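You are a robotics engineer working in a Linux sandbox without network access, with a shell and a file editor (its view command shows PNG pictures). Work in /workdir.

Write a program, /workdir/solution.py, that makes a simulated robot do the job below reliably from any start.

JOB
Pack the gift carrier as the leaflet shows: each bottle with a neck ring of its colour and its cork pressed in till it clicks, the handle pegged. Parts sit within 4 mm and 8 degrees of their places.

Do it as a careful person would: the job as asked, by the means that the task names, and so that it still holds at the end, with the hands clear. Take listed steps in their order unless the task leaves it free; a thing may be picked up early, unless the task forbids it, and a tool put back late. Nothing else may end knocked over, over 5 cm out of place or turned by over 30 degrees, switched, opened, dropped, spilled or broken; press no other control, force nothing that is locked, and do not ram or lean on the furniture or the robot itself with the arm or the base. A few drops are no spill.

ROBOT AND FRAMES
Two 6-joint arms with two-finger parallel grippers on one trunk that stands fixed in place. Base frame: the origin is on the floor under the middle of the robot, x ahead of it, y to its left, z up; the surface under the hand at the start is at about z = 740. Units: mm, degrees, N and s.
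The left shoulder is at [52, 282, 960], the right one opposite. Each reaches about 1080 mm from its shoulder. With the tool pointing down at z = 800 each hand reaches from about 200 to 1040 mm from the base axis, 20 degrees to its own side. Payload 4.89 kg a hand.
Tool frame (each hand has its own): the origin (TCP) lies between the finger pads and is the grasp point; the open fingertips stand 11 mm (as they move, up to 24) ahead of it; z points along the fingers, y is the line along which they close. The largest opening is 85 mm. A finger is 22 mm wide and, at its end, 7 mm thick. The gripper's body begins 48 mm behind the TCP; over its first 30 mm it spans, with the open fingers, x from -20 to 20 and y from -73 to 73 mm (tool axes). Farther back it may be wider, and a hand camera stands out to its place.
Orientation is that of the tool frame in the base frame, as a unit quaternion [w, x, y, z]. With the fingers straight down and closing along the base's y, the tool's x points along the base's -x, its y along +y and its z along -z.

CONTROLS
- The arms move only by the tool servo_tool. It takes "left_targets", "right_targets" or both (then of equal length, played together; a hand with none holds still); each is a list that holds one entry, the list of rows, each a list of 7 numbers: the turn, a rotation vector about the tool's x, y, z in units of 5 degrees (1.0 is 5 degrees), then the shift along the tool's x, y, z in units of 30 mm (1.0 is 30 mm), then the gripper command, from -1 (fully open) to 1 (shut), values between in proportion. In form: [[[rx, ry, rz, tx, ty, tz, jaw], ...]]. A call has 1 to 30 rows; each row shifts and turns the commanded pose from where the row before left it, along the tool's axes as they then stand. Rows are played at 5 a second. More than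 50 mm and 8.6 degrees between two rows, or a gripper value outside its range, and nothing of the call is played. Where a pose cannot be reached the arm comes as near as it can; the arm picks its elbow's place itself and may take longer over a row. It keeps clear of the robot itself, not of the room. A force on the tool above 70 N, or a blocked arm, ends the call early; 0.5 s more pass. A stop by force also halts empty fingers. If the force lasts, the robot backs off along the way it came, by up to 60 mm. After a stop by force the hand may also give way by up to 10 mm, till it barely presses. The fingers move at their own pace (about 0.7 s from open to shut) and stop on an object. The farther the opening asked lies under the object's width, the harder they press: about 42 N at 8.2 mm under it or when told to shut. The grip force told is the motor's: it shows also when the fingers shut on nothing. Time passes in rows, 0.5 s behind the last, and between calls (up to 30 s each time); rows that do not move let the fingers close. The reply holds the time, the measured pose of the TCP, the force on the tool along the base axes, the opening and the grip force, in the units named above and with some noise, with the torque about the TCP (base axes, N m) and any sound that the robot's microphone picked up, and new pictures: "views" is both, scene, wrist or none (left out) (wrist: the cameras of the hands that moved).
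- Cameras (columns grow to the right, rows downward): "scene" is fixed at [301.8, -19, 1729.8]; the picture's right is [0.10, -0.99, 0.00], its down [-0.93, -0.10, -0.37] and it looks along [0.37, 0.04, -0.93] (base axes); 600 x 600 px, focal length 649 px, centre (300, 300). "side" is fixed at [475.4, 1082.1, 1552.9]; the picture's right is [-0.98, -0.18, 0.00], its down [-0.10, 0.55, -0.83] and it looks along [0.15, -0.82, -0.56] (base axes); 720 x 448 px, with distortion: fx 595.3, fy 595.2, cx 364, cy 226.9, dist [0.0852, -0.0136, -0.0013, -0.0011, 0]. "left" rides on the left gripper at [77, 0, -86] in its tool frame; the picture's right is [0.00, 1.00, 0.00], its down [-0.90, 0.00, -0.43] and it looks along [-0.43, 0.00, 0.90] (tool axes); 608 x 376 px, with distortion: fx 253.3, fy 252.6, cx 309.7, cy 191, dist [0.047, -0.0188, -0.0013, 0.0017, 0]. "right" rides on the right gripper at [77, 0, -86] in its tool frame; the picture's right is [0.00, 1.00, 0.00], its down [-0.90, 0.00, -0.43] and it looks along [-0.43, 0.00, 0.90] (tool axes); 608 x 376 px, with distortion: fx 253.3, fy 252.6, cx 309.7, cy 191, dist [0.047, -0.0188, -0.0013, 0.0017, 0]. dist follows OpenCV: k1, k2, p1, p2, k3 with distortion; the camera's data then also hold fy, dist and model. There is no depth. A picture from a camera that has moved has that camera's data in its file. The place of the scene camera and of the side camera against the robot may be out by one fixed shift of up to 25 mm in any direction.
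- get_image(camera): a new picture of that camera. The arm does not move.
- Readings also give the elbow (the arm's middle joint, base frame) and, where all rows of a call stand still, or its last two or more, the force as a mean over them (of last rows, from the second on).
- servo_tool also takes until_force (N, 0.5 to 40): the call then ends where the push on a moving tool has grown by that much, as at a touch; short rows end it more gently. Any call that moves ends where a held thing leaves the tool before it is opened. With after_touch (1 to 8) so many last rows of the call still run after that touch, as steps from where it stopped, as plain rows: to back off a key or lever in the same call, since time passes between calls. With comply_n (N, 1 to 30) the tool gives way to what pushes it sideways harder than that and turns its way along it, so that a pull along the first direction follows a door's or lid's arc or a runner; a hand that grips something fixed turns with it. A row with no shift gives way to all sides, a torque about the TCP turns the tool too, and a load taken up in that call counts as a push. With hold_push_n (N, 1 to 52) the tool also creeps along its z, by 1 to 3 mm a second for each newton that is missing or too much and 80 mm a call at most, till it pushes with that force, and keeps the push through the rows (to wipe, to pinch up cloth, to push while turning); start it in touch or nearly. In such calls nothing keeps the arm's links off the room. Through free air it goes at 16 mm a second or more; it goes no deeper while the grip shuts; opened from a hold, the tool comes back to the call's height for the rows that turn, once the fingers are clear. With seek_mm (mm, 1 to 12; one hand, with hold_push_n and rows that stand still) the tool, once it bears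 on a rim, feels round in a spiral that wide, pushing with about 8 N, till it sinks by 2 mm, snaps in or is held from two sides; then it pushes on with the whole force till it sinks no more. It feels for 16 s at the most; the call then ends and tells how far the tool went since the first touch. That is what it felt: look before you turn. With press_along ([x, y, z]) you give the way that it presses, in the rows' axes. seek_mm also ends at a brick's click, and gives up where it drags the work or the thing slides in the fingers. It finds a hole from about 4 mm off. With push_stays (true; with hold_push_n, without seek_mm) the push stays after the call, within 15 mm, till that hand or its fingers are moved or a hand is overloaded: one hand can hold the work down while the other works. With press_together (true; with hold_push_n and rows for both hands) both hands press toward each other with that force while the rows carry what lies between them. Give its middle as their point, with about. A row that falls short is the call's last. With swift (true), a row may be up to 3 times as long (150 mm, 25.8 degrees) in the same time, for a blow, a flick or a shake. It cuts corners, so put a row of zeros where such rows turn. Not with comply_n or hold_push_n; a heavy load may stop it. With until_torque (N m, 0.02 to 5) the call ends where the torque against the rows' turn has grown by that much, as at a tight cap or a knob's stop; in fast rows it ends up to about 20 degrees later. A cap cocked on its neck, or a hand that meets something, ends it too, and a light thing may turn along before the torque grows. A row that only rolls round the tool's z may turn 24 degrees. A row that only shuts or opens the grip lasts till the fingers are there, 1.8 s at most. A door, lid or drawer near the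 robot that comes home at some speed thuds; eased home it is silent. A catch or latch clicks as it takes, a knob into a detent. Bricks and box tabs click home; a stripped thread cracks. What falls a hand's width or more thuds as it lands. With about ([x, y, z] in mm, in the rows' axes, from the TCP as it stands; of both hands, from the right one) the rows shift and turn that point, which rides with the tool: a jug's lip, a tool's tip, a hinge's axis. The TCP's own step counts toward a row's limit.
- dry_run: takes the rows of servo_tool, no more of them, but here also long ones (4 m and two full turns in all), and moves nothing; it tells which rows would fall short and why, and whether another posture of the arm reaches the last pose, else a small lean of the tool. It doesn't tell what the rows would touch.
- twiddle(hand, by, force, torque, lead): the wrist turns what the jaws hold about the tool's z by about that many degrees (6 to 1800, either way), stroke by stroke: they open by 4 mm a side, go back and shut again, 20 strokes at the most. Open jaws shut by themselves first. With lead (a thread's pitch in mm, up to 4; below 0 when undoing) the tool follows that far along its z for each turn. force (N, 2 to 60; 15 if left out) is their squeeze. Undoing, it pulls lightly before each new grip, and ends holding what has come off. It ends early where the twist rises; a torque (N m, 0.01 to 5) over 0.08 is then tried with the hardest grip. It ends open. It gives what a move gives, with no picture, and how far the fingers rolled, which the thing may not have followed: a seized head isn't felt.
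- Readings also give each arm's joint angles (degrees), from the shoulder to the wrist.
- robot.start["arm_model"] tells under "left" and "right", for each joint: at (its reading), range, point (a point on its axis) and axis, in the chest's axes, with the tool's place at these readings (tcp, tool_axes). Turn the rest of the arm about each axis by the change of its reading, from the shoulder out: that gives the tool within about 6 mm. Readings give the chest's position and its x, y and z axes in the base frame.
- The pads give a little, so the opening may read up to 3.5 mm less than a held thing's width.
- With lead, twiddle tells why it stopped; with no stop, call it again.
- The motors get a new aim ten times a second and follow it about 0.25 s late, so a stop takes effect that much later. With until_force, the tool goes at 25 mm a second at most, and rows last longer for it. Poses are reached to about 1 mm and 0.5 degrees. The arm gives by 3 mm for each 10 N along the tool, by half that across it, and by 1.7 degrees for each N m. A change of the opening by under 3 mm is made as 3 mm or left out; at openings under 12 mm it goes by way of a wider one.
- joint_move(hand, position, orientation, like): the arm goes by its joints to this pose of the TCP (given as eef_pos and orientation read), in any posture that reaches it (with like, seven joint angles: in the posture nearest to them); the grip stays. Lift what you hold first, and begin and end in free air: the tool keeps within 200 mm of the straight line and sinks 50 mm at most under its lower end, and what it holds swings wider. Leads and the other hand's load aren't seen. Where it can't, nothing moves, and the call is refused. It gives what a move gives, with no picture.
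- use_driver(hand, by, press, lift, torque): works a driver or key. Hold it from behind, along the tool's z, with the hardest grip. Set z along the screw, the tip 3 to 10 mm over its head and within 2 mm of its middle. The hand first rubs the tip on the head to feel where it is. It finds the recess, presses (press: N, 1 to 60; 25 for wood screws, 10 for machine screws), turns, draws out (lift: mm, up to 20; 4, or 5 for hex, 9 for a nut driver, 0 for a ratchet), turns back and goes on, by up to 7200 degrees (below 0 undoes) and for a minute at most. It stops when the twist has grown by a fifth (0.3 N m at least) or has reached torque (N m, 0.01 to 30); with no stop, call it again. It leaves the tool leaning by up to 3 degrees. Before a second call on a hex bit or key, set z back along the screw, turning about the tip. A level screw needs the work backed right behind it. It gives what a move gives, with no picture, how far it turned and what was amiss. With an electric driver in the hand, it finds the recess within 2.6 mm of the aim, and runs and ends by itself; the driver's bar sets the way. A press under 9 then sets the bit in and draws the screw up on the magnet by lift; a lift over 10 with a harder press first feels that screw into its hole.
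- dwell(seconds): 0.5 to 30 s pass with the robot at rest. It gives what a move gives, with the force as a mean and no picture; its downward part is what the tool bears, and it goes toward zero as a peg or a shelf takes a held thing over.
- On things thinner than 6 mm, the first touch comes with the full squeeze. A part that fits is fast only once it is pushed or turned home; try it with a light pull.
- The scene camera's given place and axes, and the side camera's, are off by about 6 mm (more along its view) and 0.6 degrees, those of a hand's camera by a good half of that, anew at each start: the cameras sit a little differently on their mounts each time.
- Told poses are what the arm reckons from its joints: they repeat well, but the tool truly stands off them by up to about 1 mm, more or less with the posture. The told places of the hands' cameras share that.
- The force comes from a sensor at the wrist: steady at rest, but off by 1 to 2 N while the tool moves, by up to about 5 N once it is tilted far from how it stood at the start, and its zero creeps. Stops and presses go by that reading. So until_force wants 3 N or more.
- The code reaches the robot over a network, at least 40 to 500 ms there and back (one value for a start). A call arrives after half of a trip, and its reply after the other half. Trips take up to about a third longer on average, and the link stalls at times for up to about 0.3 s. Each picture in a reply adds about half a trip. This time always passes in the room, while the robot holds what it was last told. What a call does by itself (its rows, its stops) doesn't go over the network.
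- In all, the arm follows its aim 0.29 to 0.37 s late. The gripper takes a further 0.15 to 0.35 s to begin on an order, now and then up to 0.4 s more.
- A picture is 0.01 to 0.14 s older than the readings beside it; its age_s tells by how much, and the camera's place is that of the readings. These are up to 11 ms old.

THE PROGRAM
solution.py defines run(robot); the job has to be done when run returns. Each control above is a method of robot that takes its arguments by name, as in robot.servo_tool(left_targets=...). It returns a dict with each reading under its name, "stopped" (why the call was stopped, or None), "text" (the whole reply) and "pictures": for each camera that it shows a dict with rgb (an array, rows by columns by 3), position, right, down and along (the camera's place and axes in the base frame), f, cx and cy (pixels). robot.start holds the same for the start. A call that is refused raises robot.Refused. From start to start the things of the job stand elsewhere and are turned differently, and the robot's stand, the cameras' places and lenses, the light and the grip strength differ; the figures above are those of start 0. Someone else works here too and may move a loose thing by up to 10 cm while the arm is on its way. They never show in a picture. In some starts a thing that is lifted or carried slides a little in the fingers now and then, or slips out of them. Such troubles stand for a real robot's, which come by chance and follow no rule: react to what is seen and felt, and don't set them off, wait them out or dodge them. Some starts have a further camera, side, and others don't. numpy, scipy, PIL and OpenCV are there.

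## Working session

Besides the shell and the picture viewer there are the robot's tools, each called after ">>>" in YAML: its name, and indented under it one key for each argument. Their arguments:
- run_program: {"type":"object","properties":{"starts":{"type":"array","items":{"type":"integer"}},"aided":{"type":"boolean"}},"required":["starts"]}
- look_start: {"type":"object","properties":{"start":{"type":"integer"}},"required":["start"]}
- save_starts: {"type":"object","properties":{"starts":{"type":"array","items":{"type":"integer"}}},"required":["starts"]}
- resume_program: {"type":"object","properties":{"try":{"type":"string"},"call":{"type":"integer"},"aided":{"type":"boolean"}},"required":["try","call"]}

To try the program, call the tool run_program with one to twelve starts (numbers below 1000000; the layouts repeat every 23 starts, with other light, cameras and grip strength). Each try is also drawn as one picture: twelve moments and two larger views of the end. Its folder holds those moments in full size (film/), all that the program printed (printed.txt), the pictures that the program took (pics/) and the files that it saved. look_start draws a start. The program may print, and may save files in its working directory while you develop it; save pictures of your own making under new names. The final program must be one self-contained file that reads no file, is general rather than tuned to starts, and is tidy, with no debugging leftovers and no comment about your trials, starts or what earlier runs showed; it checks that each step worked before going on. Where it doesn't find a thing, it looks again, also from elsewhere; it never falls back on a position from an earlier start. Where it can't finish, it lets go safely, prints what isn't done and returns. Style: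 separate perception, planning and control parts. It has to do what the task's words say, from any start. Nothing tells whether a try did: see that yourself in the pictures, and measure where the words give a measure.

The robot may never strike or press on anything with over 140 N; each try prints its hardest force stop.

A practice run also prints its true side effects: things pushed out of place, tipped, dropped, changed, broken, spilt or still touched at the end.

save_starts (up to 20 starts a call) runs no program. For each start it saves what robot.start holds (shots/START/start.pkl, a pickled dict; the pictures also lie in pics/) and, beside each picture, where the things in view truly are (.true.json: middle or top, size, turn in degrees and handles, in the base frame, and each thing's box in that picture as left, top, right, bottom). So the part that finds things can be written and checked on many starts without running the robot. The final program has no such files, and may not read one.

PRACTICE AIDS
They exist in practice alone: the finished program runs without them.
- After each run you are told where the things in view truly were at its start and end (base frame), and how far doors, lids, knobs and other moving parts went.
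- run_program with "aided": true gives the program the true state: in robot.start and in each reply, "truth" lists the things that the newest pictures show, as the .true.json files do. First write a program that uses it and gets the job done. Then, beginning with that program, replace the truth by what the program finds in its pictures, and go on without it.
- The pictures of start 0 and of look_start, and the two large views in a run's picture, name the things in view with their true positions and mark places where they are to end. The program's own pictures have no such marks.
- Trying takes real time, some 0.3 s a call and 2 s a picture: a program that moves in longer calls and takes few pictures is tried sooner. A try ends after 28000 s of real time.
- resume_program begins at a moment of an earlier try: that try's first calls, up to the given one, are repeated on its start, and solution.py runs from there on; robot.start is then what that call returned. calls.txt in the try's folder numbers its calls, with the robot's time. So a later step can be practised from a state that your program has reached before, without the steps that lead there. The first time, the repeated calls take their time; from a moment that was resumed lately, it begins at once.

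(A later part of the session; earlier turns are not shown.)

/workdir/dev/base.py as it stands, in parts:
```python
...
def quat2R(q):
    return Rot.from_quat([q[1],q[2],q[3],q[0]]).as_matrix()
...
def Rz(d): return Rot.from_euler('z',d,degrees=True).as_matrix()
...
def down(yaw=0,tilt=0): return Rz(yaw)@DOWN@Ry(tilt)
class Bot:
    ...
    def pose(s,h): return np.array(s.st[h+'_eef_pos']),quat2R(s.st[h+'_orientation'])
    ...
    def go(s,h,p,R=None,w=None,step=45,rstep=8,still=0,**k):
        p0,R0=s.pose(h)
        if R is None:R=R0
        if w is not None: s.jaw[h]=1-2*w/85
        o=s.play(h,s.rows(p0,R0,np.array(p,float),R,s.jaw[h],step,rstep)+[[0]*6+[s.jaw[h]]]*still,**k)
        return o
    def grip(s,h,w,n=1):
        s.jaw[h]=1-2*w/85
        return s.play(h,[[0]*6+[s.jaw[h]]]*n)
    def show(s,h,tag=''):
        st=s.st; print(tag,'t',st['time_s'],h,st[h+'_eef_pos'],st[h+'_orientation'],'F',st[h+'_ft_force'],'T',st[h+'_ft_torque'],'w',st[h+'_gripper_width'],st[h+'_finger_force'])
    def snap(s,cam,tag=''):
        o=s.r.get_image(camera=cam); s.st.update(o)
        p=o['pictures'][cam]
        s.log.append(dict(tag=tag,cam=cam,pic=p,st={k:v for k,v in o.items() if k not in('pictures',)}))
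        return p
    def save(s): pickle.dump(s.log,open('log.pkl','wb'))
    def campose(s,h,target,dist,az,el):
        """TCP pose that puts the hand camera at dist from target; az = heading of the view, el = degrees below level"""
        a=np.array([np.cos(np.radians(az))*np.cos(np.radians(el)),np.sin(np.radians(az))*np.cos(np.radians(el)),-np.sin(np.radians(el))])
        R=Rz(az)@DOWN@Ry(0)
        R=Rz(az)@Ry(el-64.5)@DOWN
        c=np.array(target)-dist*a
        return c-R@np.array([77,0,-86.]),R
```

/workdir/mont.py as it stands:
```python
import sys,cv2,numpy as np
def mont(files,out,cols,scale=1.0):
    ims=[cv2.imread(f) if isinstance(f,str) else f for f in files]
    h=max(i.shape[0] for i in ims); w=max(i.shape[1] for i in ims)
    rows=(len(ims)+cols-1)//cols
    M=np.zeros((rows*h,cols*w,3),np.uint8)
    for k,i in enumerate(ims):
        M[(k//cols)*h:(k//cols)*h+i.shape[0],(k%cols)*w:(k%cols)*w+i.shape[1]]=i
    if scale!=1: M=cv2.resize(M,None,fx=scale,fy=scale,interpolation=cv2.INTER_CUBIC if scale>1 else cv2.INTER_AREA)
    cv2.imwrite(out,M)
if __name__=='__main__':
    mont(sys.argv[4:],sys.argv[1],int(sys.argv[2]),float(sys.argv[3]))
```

View /workdir/v/a.png

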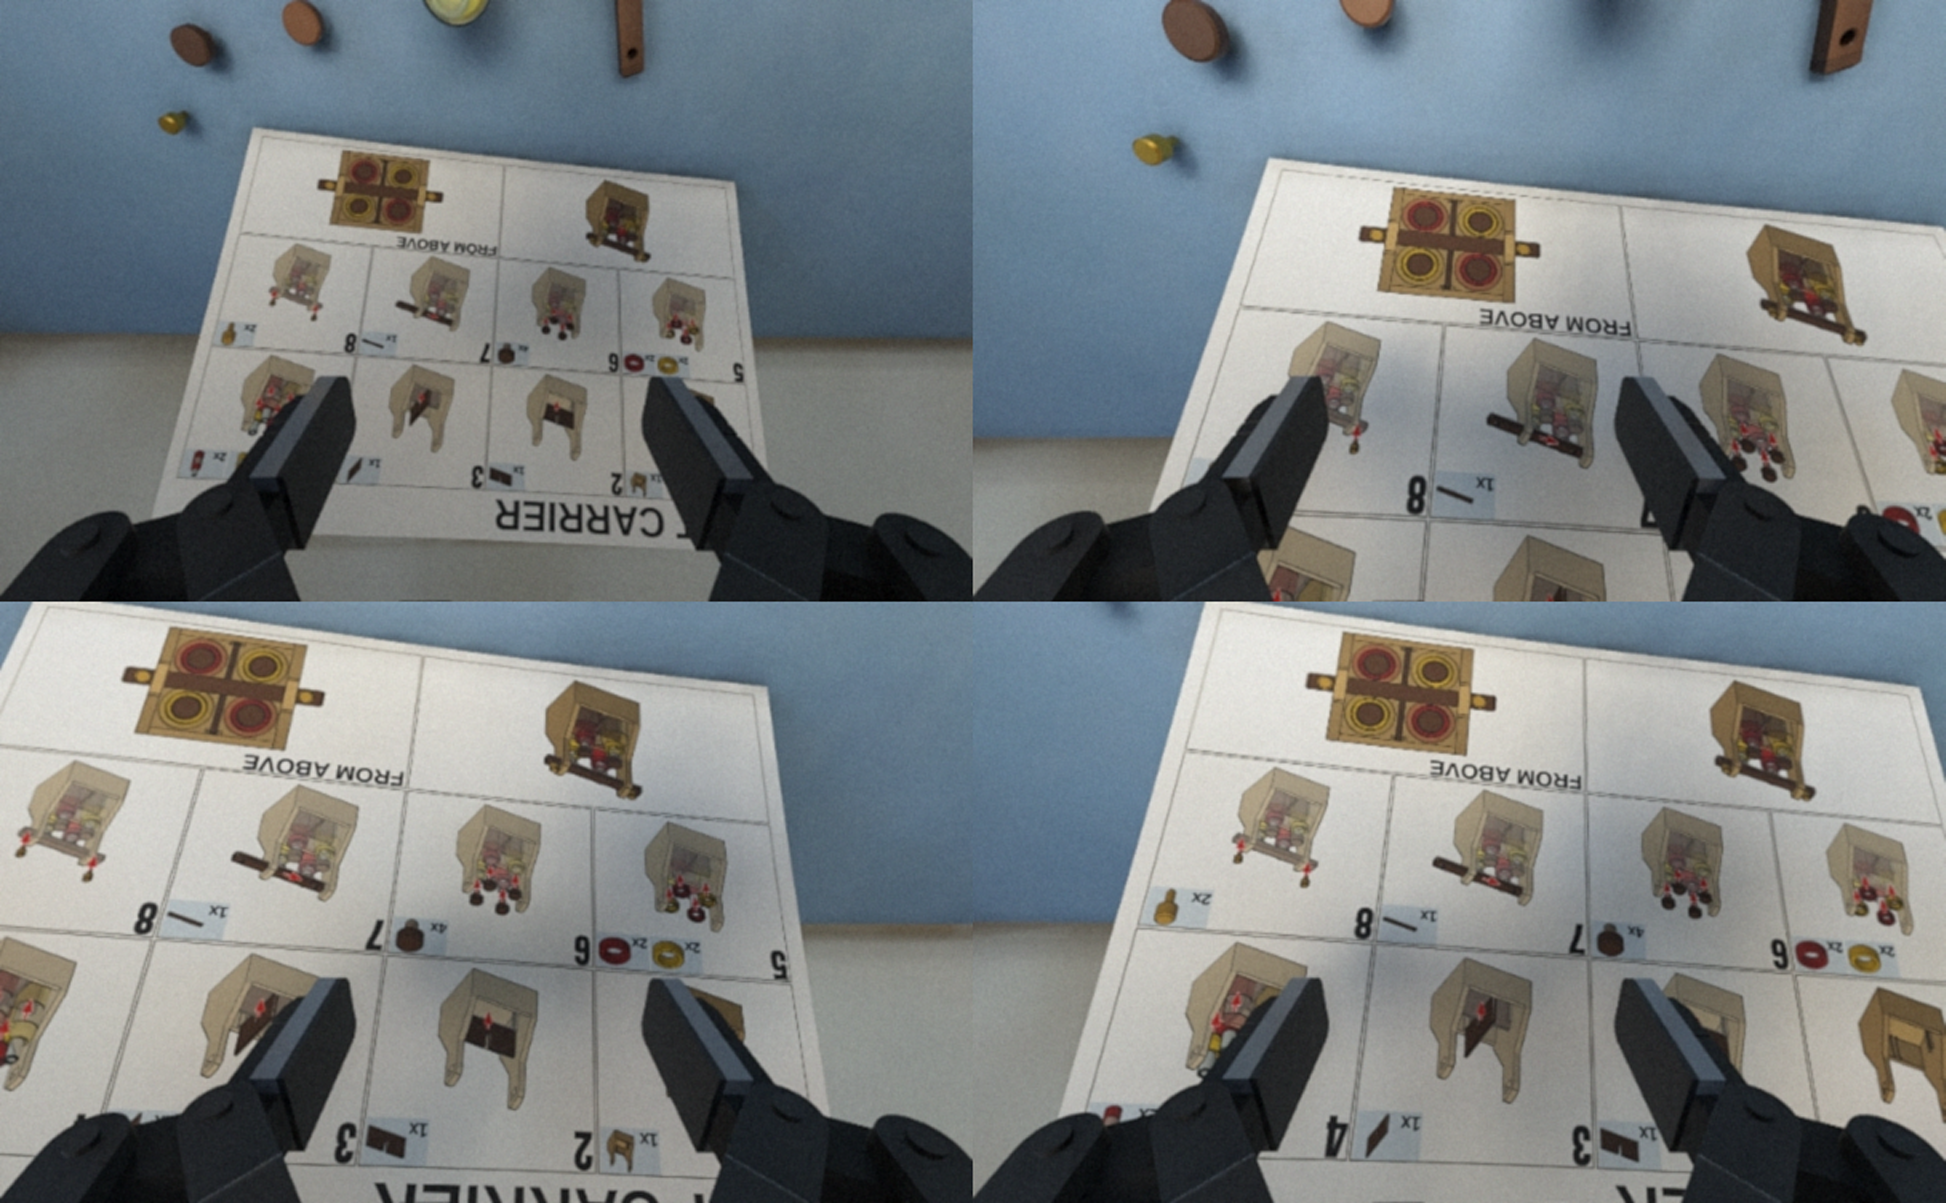

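```bash
cd /workdir; python3 mont.py v/a.png 2 1.6 $(ls runs/003_start0/pics/*left.png | sed -n 6,9p); python3 mont.py v/b.png 2 1.6 $(ls runs/003_start0/pics/*left.png | sed -n 10,13p)
```

```text
(no output)
```

View /workdir/v/a.png

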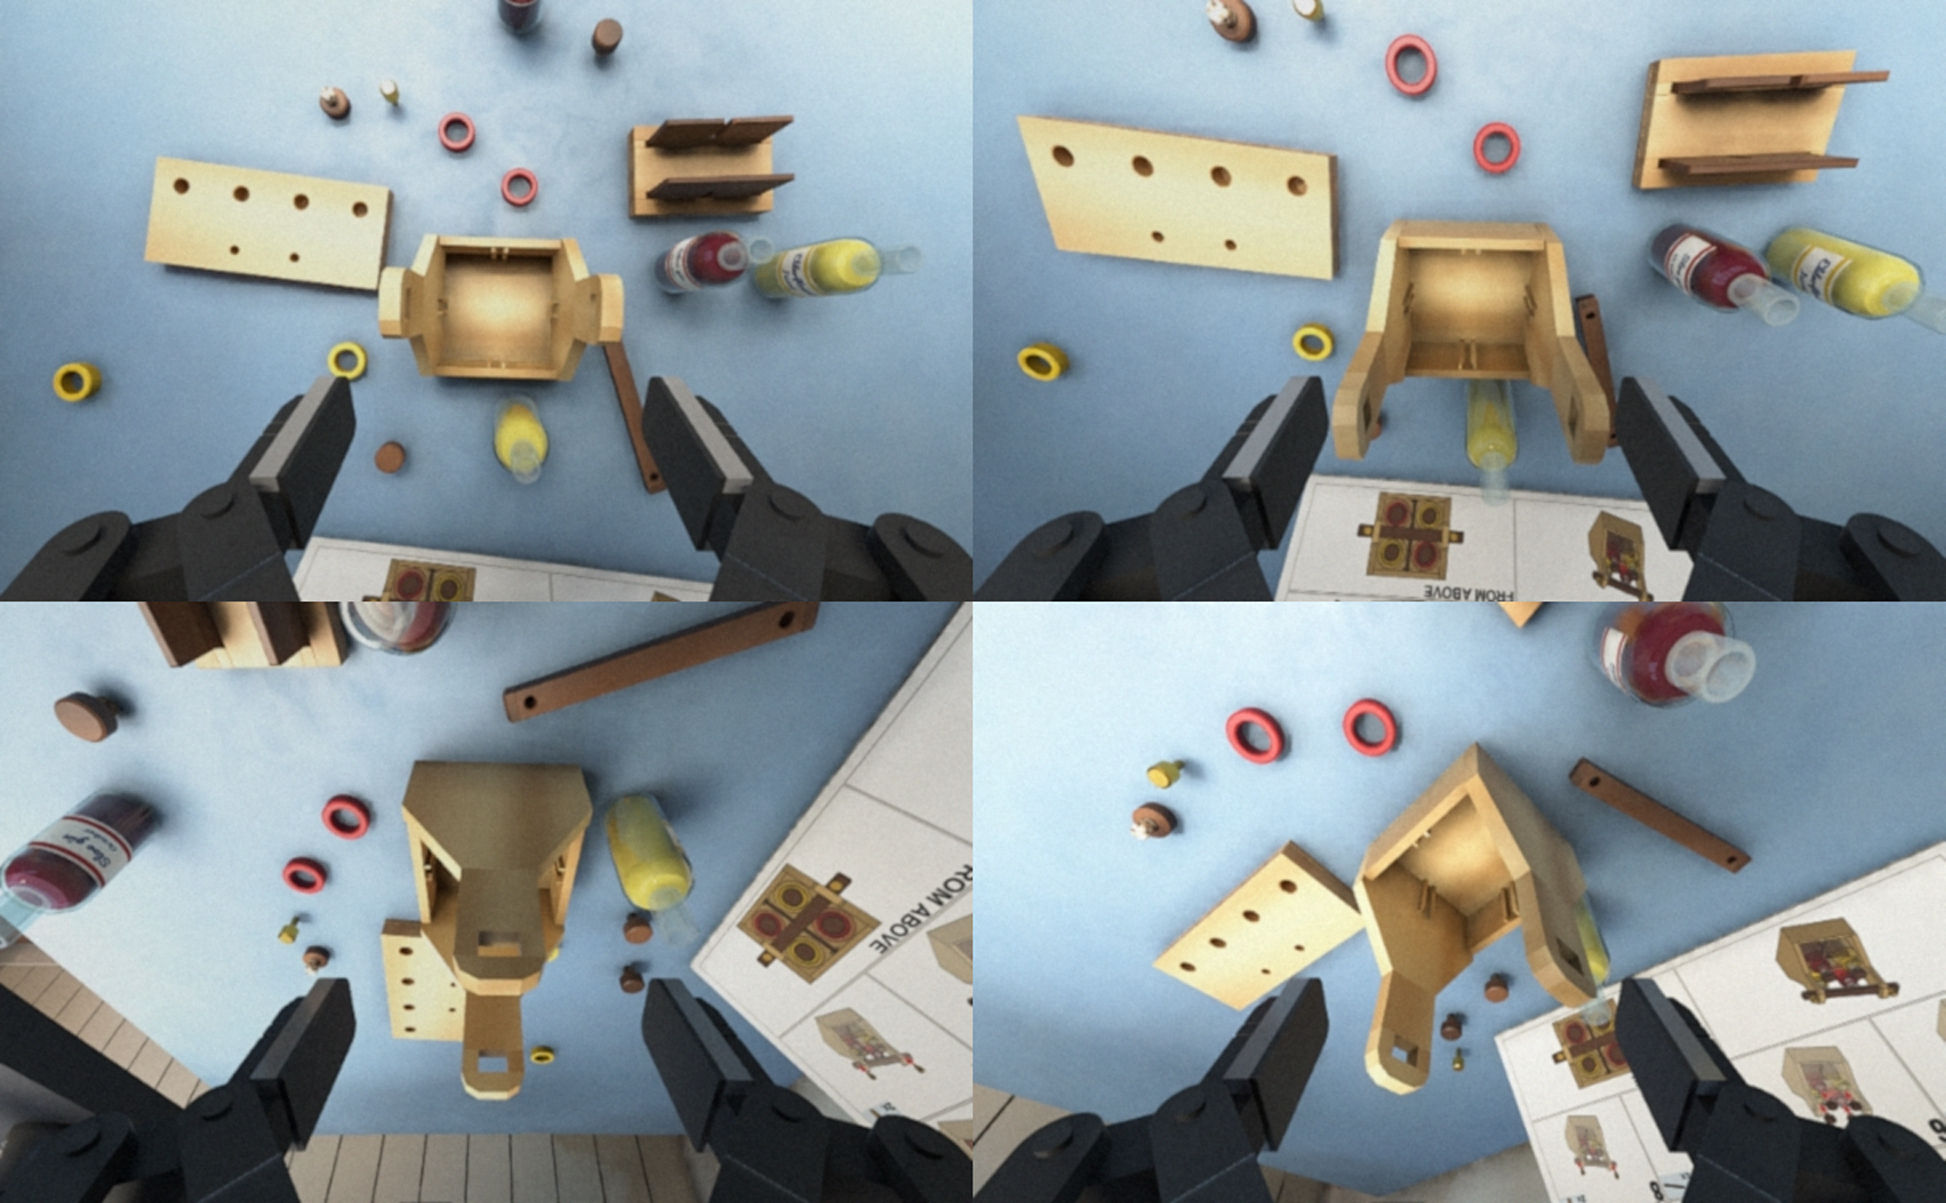

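View /workdir/v/b.png

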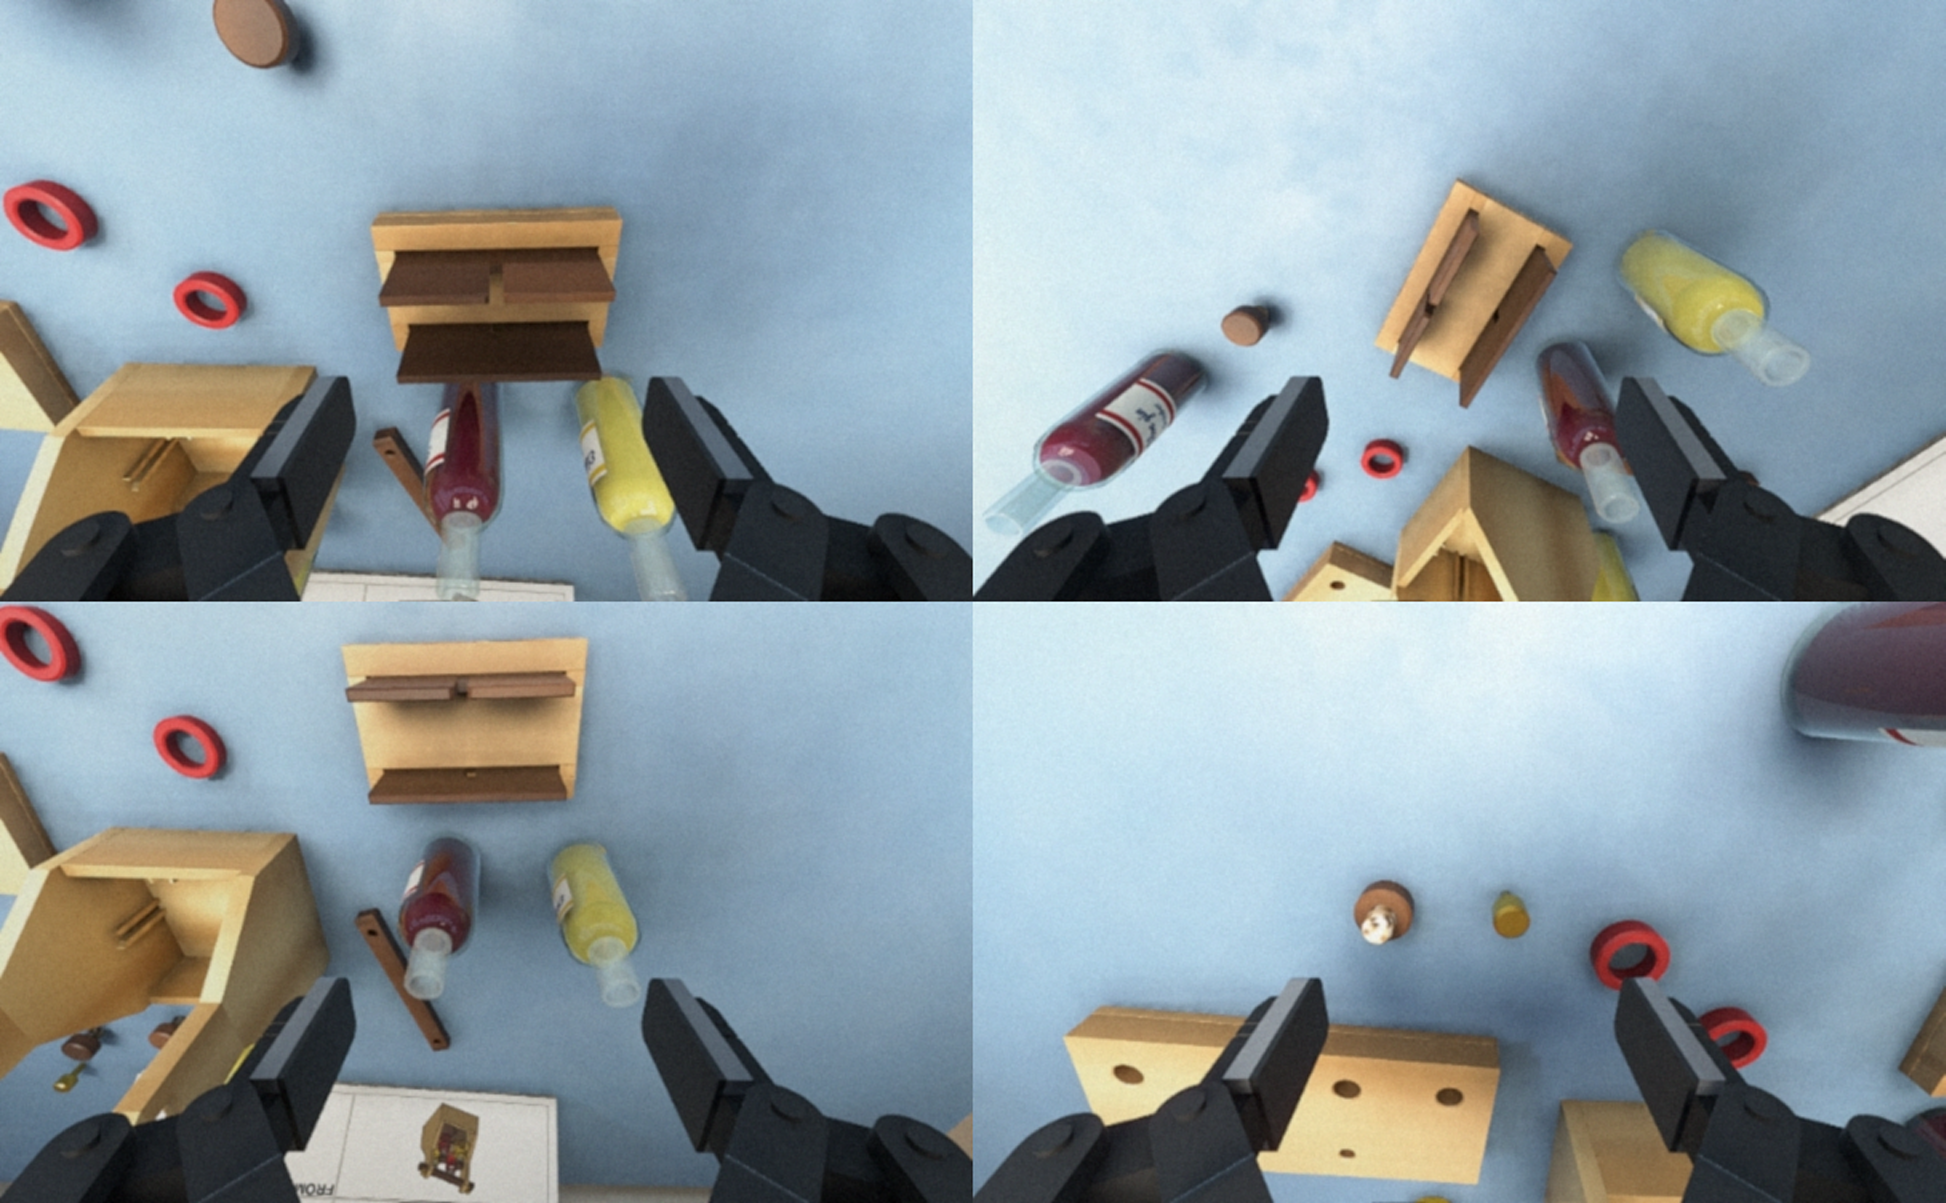

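```bash
cd /workdir; cat > t1.py <<'E'
import cv2,numpy as np,pickle
from mont import mont
from scipy import ndimage as ni
out=[]
for s in range(40):
    im=cv2.imread(f'shots/{s}/pics/000_scene.png'); f=im.astype(float)+1
    f=cv2.GaussianBlur(f,(0,0),1)
    rb=np.log(f[...,2]/f[...,0])
    warm=ni.binary_opening(ni.binary_fill_holes(rb>0.55),iterations=2)
    lab,n=ni.label(warm); best=None
    for i in range(1,n+1):
        m=lab==i; a=m.sum()
        if not 600<a<5000: continue
        ring=ni.binary_dilation(m,iterations=9)&~ni.binary_dilation(m,iterations=4)
        if np.median(rb[ring])<-0.2 or np.median(rb[ring])>0.45: continue
        if best is None or a>best[0]: best=(a,ni.center_of_mass(m))
    if best is None: c=np.zeros((80,80,3),np.uint8)
    else: c=cv2.getRectSubPix(im,(80,80),best[1][::-1])
    c=cv2.resize(c,None,fx=2.2,fy=2.2,interpolation=cv2.INTER_CUBIC); cv2.putText(c,str(s),(2,14),0,.5,(255,0,0),2); out.append(c)
mont(out,'v/a.png',8)
E
python3 t1.py
```

```text
(no output)
```

View /workdir/v/a.png

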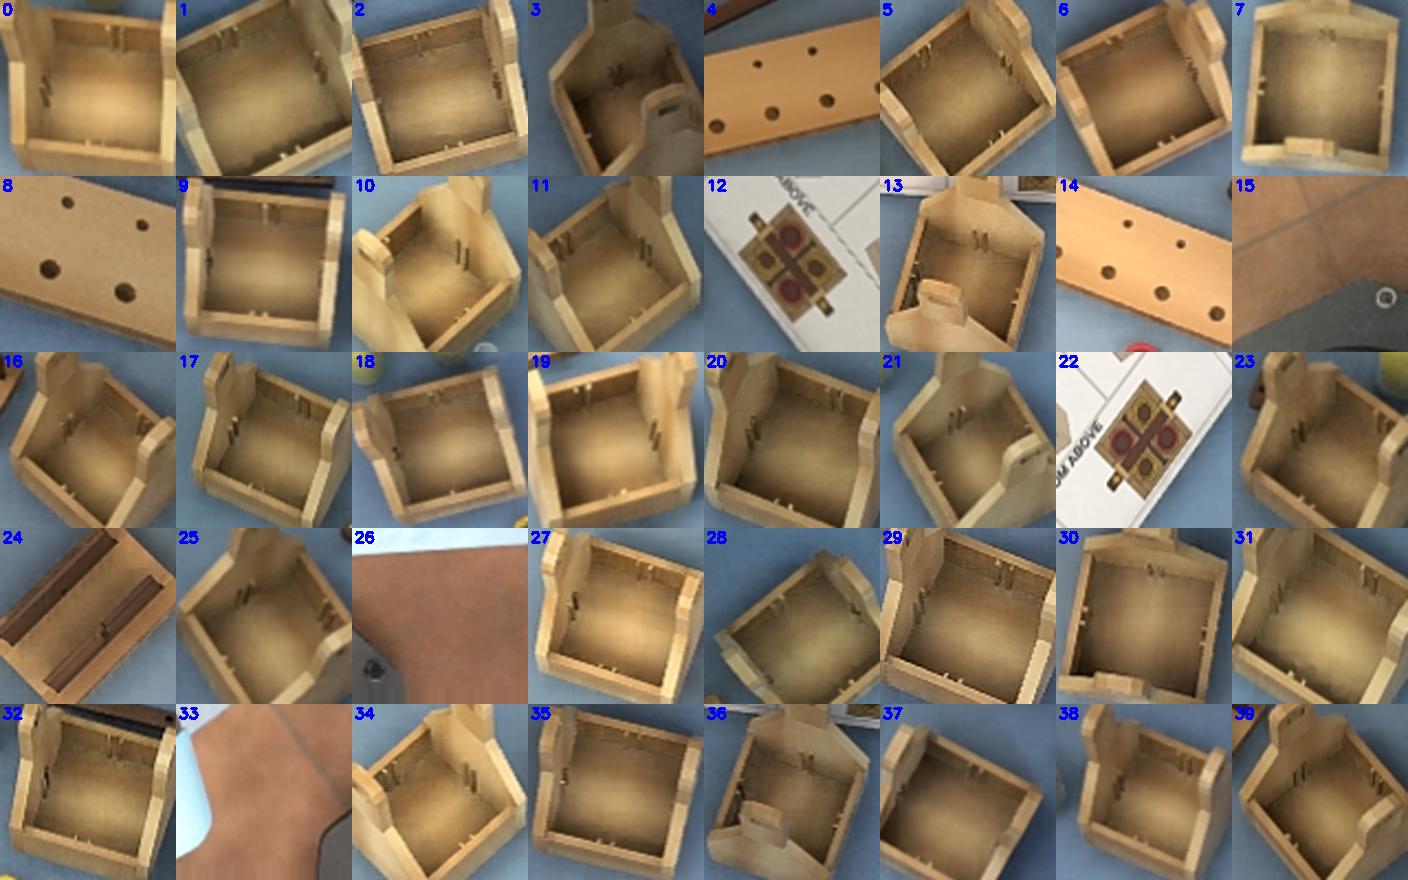

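```bash
cd /workdir; cat > t1.py <<'E'
import cv2,numpy as np,pickle
from mont import mont
P=[(298,149),(240,150),(249,108),(447,207),(215,160),(235,140),(315,127),(408,157),(472,169),(314,125),(479,220),(386,113),(469,244),(329,103),(348,113),(495,233),(411,162),(426,148),(286,146),(510,256),(419,188),(492,228),(166,181),(405,248)]
out=[]
for s,p in enumerate(P):
    im=cv2.imread(f'shots/{s}/pics/000_scene.png')
    c=cv2.getRectSubPix(im,(76,76),p)
    c=cv2.resize(c,None,fx=2,fy=2,interpolation=cv2.INTER_CUBIC); cv2.putText(c,str(s),(2,14),0,.5,(255,0,0),2); out.append(c)
mont(out,'v/a.png',8)
E
python3 t1.py
```

```text
(no output)
```

View /workdir/v/a.png

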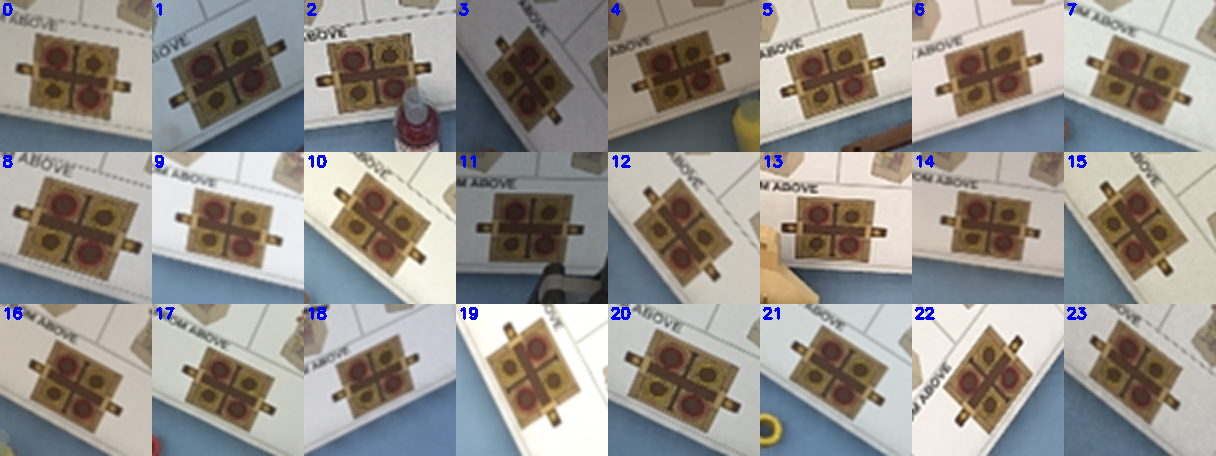

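```bash
cd /workdir; cat > dev/e2.py <<'E'
def run(robot):
    b=Bot(robot)
    def view(h,t,d,az,el,tag):
        p,R=b.campose(h,t,d,az,el)
        o=b.go(h,p,R,still=2); e=np.round(b.pose(h)[0]-p,1)
        if np.abs(e).max()>1.5: print(tag,'err',e); b.go(h,p,R,still=2); print('   then',np.round(b.pose(h)[0]-p,1))
        b.snap(h,tag); return o
    h='left'
    view(h,[710,109,780],260,0,88,'c0')
    view(h,[710,109,780],260,-90,80,'c1')
    view(h,[710,109,780],260,-135,70,'c2')
    view(h,[710,109,780],260,45,70,'c3')
    b.go(h,[650,300,1000],down(-90))
    view(h,[710,167,870],170,-90,25,'ear')
    b.go(h,[650,300,1050],down(0))
    b.go(h,[600,150,1100],down(0)); 
    h='right'
    view(h,[710,55,860],170,90,20,'ear2')
    b.go(h,[600,-200,1000],down(0))
    view(h,[527,-10,750],150,90,40,'small1')
    view(h,[527,-10,750],150,40,45,'small2')
    b.go(h,[600,-100,1000],down(0))
    view(h,[860,-60,750],160,30,40,'small3')
    b.go(h,[600,-200,1000],down(0))
    # look at the left gripper
    b.go('left',[600,100,1000],down(0))
    for w in (85,40,0):
        b.grip('left',w,4)
        view('right',[590,100,1060],260,90,10,'gside%d'%w); b.show('left')
    b.go('left',[600,100,1000],down(90))
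    for w in (0,20,40,85):
        b.grip('left',w,4)
        view('right',[600,100,1060],260,90,10,'gfront%d'%w); b.show('left'); b.snap('left','own%d'%w)
    b.snap('side','side'); b.snap('scene','scene')
    b.save()
E
cat dev/base.py dev/e2.py > solution.py
```

```text
(no output)
```

>>> run_program:
  starts: [0]

```text
start 0: the program ran to its end; ended at 72 s after 54 calls; force stops 0; side effects: none; picture: runs/004_start0/film.png
truly, at the start (base frame, mm): bottle carrier middle [710.0, 109.0, 828.0], turned -91.0 degrees; slotted divider middle [567.0, 283.0, 772.0], turned -88.0 degrees; slotted divider middle [611.0, 285.0, 772.0], turned -88.0 degrees; small sloe gin bottle middle [444.0, 125.0, 800.0], turned 120.0 degrees; neck ring middle [554.0, 72.0, 746.0], turned 163.0 degrees; small sloe gin bottle middle [674.0, 267.0, 800.0], turned 6.0 degrees; neck ring middle [602.0, 127.0, 746.0], turned -97.0 degrees; small elderflower bottle middle [679.0, 355.0, 800.0], turned 24.0 degrees; neck ring middle [758.0, -23.0, 746.0], turned -81.0 degrees; small elderflower bottle middle [809.0, 126.0, 800.0], turned 90.0 degrees; neck ring middle [778.0, -256.0, 746.0], turned -109.0 degrees; handle bar middle [793.0, 227.0, 746.0], turned -163.0 degrees; brass peg middle [905.0, -105.0, 754.0], turned -73.0 degrees; brass peg middle [527.0, 16.0, 754.0], turned -99.0 degrees; cork stopper middle [838.0, 18.0, 753.0], turned -101.0 degrees; cork stopper middle [479.0, 200.0, 753.0], turned -5.0 degrees
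truly, at the end (base frame, mm): bottle carrier middle [710.0, 109.0, 828.0], turned -91.0 degrees; slotted divider middle [567.0, 283.0, 772.0], turned -88.0 degrees; slotted divider middle [611.0, 285.0, 772.0], turned -88.0 degrees; small sloe gin bottle middle [444.0, 125.0, 800.0], turned 120.0 degrees; neck ring middle [554.0, 72.0, 746.0], turned 163.0 degrees; small sloe gin bottle middle [674.0, 267.0, 800.0], turned 6.0 degrees; neck ring middle [602.0, 127.0, 746.0], turned -97.0 degrees; small elderflower bottle middle [679.0, 355.0, 800.0], turned 24.0 degrees; neck ring middle [758.0, -23.0, 746.0], turned -81.0 degrees; small elderflower bottle middle [809.0, 126.0, 800.0], turned 90.0 degrees; neck ring middle [778.0, -256.0, 746.0], turned -109.0 degrees; handle bar middle [793.0, 227.0, 746.0], turned -163.0 degrees; brass peg middle [905.0, -105.0, 754.0], turned -73.0 degrees; brass peg middle [527.0, 16.0, 754.0], turned -99.0 degrees; cork stopper middle [838.0, 18.0, 753.0], turned -101.0 degrees; cork stopper middle [479.0, 200.0, 753.0], turned -5.0 degrees
c3 err [20.  18.8 -0.5]
   then [19.9 17.5 -0.4]
 t 48.0 left [599.6, 100.5, 999.9] [0.002, 0.0, 1.0, 0.002] F [0.5, 0.0, 0.3] T [0.0, 0.05, 0.02] w 85.3 0.0
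 t 51.4 left [599.6, 100.5, 999.9] [0.002, 0.001, 1.0, 0.002] F [0.3, 0.0, 0.4] T [0.01, 0.03, 0.02] w 40.5 0.1
 t 54.9 left [599.6, 100.5, 999.9] [0.002, 0.001, 1.0, 0.002] F [0.4, 0.0, 0.5] T [0.0, 0.05, 0.03] w 0.0 30.8
 t 60.7 left [600.5, 100.1, 999.9] [-0.001, -0.707, 0.708, -0.001] F [0.4, 0.2, -0.2] T [-0.03, 0.05, 0.01] w 0.0 30.5
 t 64.0 left [600.5, 100.0, 999.9] [-0.001, -0.707, 0.708, -0.001] F [0.3, 0.2, 0.0] T [-0.02, 0.05, 0.01] w 20.0 0.0
 t 67.6 left [600.5, 100.0, 999.9] [-0.001, -0.707, 0.708, -0.001] F [0.2, 0.2, 0.1] T [-0.03, 0.03, 0.01] w 40.0 0.0
 t 71.3 left [600.5, 100.0, 999.9] [-0.001, -0.707, 0.708, -0.001] F [0.2, 0.2, 0.1] T [-0.03, 0.04, 0.01] w 85.3 0.1
```

```bash
cd /workdir; cat > vl.py <<'E'
import numpy as np,cv2,pickle,sys
sys.path.insert(0,'dev')
from base import *
from mont import mont
class View:
    def __init__(s,p):
        s.rgb=p['rgb']; s.pos=np.array(p['position'],float); s.R=np.array([p['right'],p['down'],p['along']],float)
        s.f=p['f']; s.fy=p.get('fy',p['f']); s.cx=p['cx']; s.cy=p['cy']; s.dist=np.array(p.get('dist',[0]*5),float)
    def proj(s,P):
        q=(np.asarray(P,float)-s.pos)@s.R.T; x=q[...,0]/q[...,2]; y=q[...,1]/q[...,2]
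        k1,k2,p1,p2,k3=s.dist; r2=x*x+y*y; g=1+r2*(k1+r2*(k2+r2*k3))
        return np.stack([s.cx+s.f*(x*g+2*p1*x*y+p2*(r2+2*x*x)),s.cy+s.fy*(y*g+p1*(r2+2*y*y)+2*p2*x*y)],-1)
    def ortho(s,o,u,v,ur,vr,k=4,grid=10):
        a=np.arange(ur[0],ur[1],1/k); b=np.arange(vr[1],vr[0],-1/k)
        P=np.array(o)+a[None,:,None]*np.array(u)+b[:,None,None]*np.array(v)
        px=s.proj(P).astype(np.float32)
        im=cv2.remap(s.rgb[...,::-1].copy(),px[...,0],px[...,1],cv2.INTER_CUBIC)
        if grid:
            for x in range(int(np.ceil(ur[0]/grid))*grid,int(ur[1]),grid):
                for y in range(int(np.ceil(vr[0]/grid))*grid,int(vr[1]),grid):
                    cv2.circle(im,(int((x-ur[0])*k),int((vr[1]-y)*k)),1,(0,255,0) if (x%50 or y%50) else (0,0,255),-1)
                if x%(2*grid)==0: cv2.putText(im,str(x),(int((x-ur[0])*k)-8,10),0,.35,(0,0,255),1)
            for y in range(int(np.ceil(vr[0]/grid))*grid,int(vr[1]),grid):
                if y%(2*grid)==0: cv2.putText(im,str(y),(0,int((vr[1]-y)*k)+4),0,.35,(0,0,255),1)
        return im
def load(run):
    return {e['tag']:e for e in pickle.load(open(f'runs/{run}/log.pkl','rb'))}
E
cat > t1.py <<'E'
from vl import *
L=load('004_start0')
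o=[]
for t in ['gside0','gfront0','gfront85']:
    v=View(L[t]['pic']); st=L[t]['st']; p=np.array(st['left_eef_pos']); R=quat2R(st['left_orientation'])
    u=R[:,0] if 'side' in t else R[:,1]
    im=v.ortho(p,u,-R[:,2],(-110,110),(-30,230),2.6)
    o.append(cv2.LUT(im,(255*(np.arange(256)/255)**.6).astype(np.uint8)))
mont(o,'v/a.png',3)
E
python3 t1.py
```

```text
Traceback (most recent call last):
  File "/workdir/t1.py", line 5, in <module>
    v=View(L[t]['pic']); st=L[t]['st']; p=np.array(st['left_eef_pos']); R=quat2R(st['left_orientation'])
                                                   ~~^^^^^^^^^^^^^^^^
KeyError: 'left_eef_pos'
```

View /workdir/v/a.png

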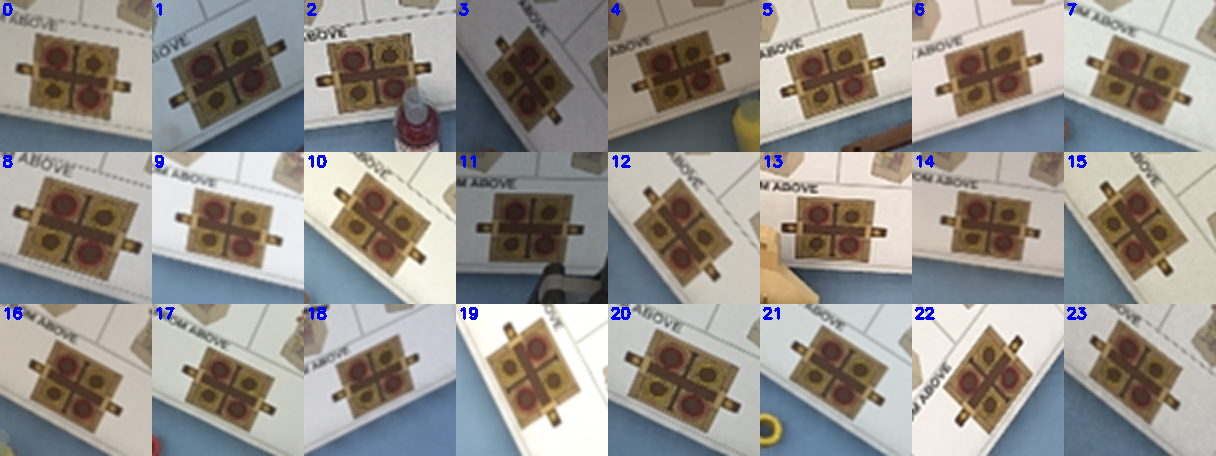

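```bash
cd /workdir; cat > t1.py <<'E'
from vl import *
L=load('004_start0'); print(L['gside0']['st'])
o=[]
for t in ['gside0','gfront0','gfront85']:
    v=View(L[t]['pic'])
    p,R=(np.array([599.6,100.5,999.9]),down(0)) if 'side' in t else (np.array([600.5,100,999.9]),down(90))
    u=R[:,0] if 'side' in t else R[:,1]
    im=v.ortho(p,u,-R[:,2],(-110,110),(-30,230),2.6)
    o.append(cv2.LUT(im,(255*(np.arange(256)/255)**.6).astype(np.uint8)))
mont(o,'v/a.png',3)
E
python3 t1.py
```

```text
{'stopped': None, 'text': 'taken', 'taken': ''}
```

View /workdir/v/a.png

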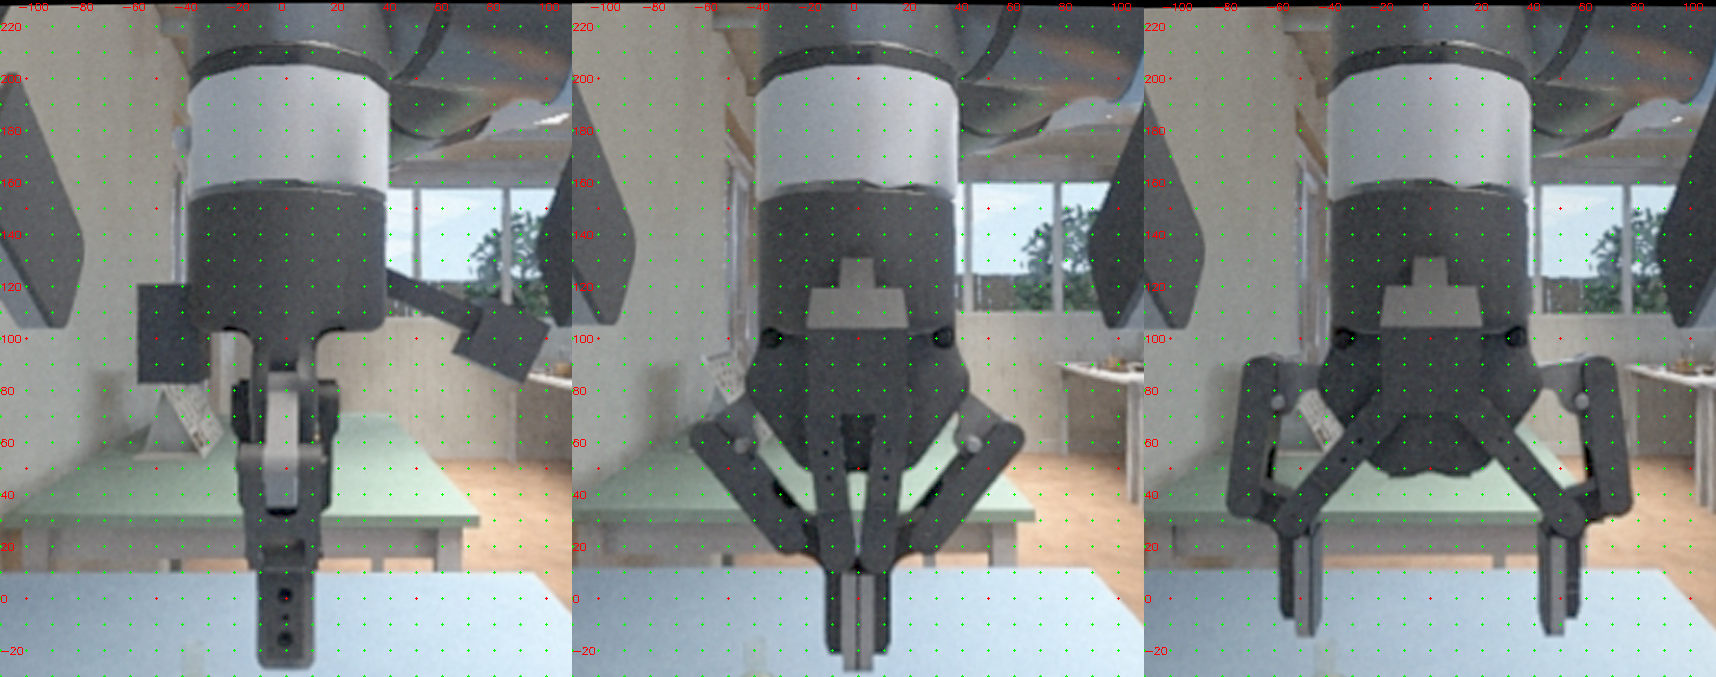

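```bash
cd /workdir; cat > t1.py <<'E'
from vl import *
L=load('004_start0'); L.update(load('003_start0'))
c=np.array([710,109,740.]); R=Rz(-91); ex,ey,ez=R.T
o=[]
o.append(View(L['carrier side']['pic']).ortho(c-58*ex,ey,ez,(-70,70),(-10,190),3.5))
o.append(View(L['ear']['pic']).ortho(c-58*ex,ey,ez,(-35,35),(90,190),7))
o.append(View(L['c1']['pic']).ortho(c+48*ex,ey,ez,(-70,70),(-10,190),3.5))
mont(o,'v/a.png',3)
o=[View(L['c0']['pic']).ortho(c+z*ez,ex,ey,(-70,70),(-70,70),4.5) for z in (8,60)]
o.append(View(L['c3']['pic']).ortho(c+48*ey,ex,ez,(-70,70),(-10,130),4.5))
mont(o,'v/b.png',3)
E
python3 t1.py
```

```text
(no output)
```

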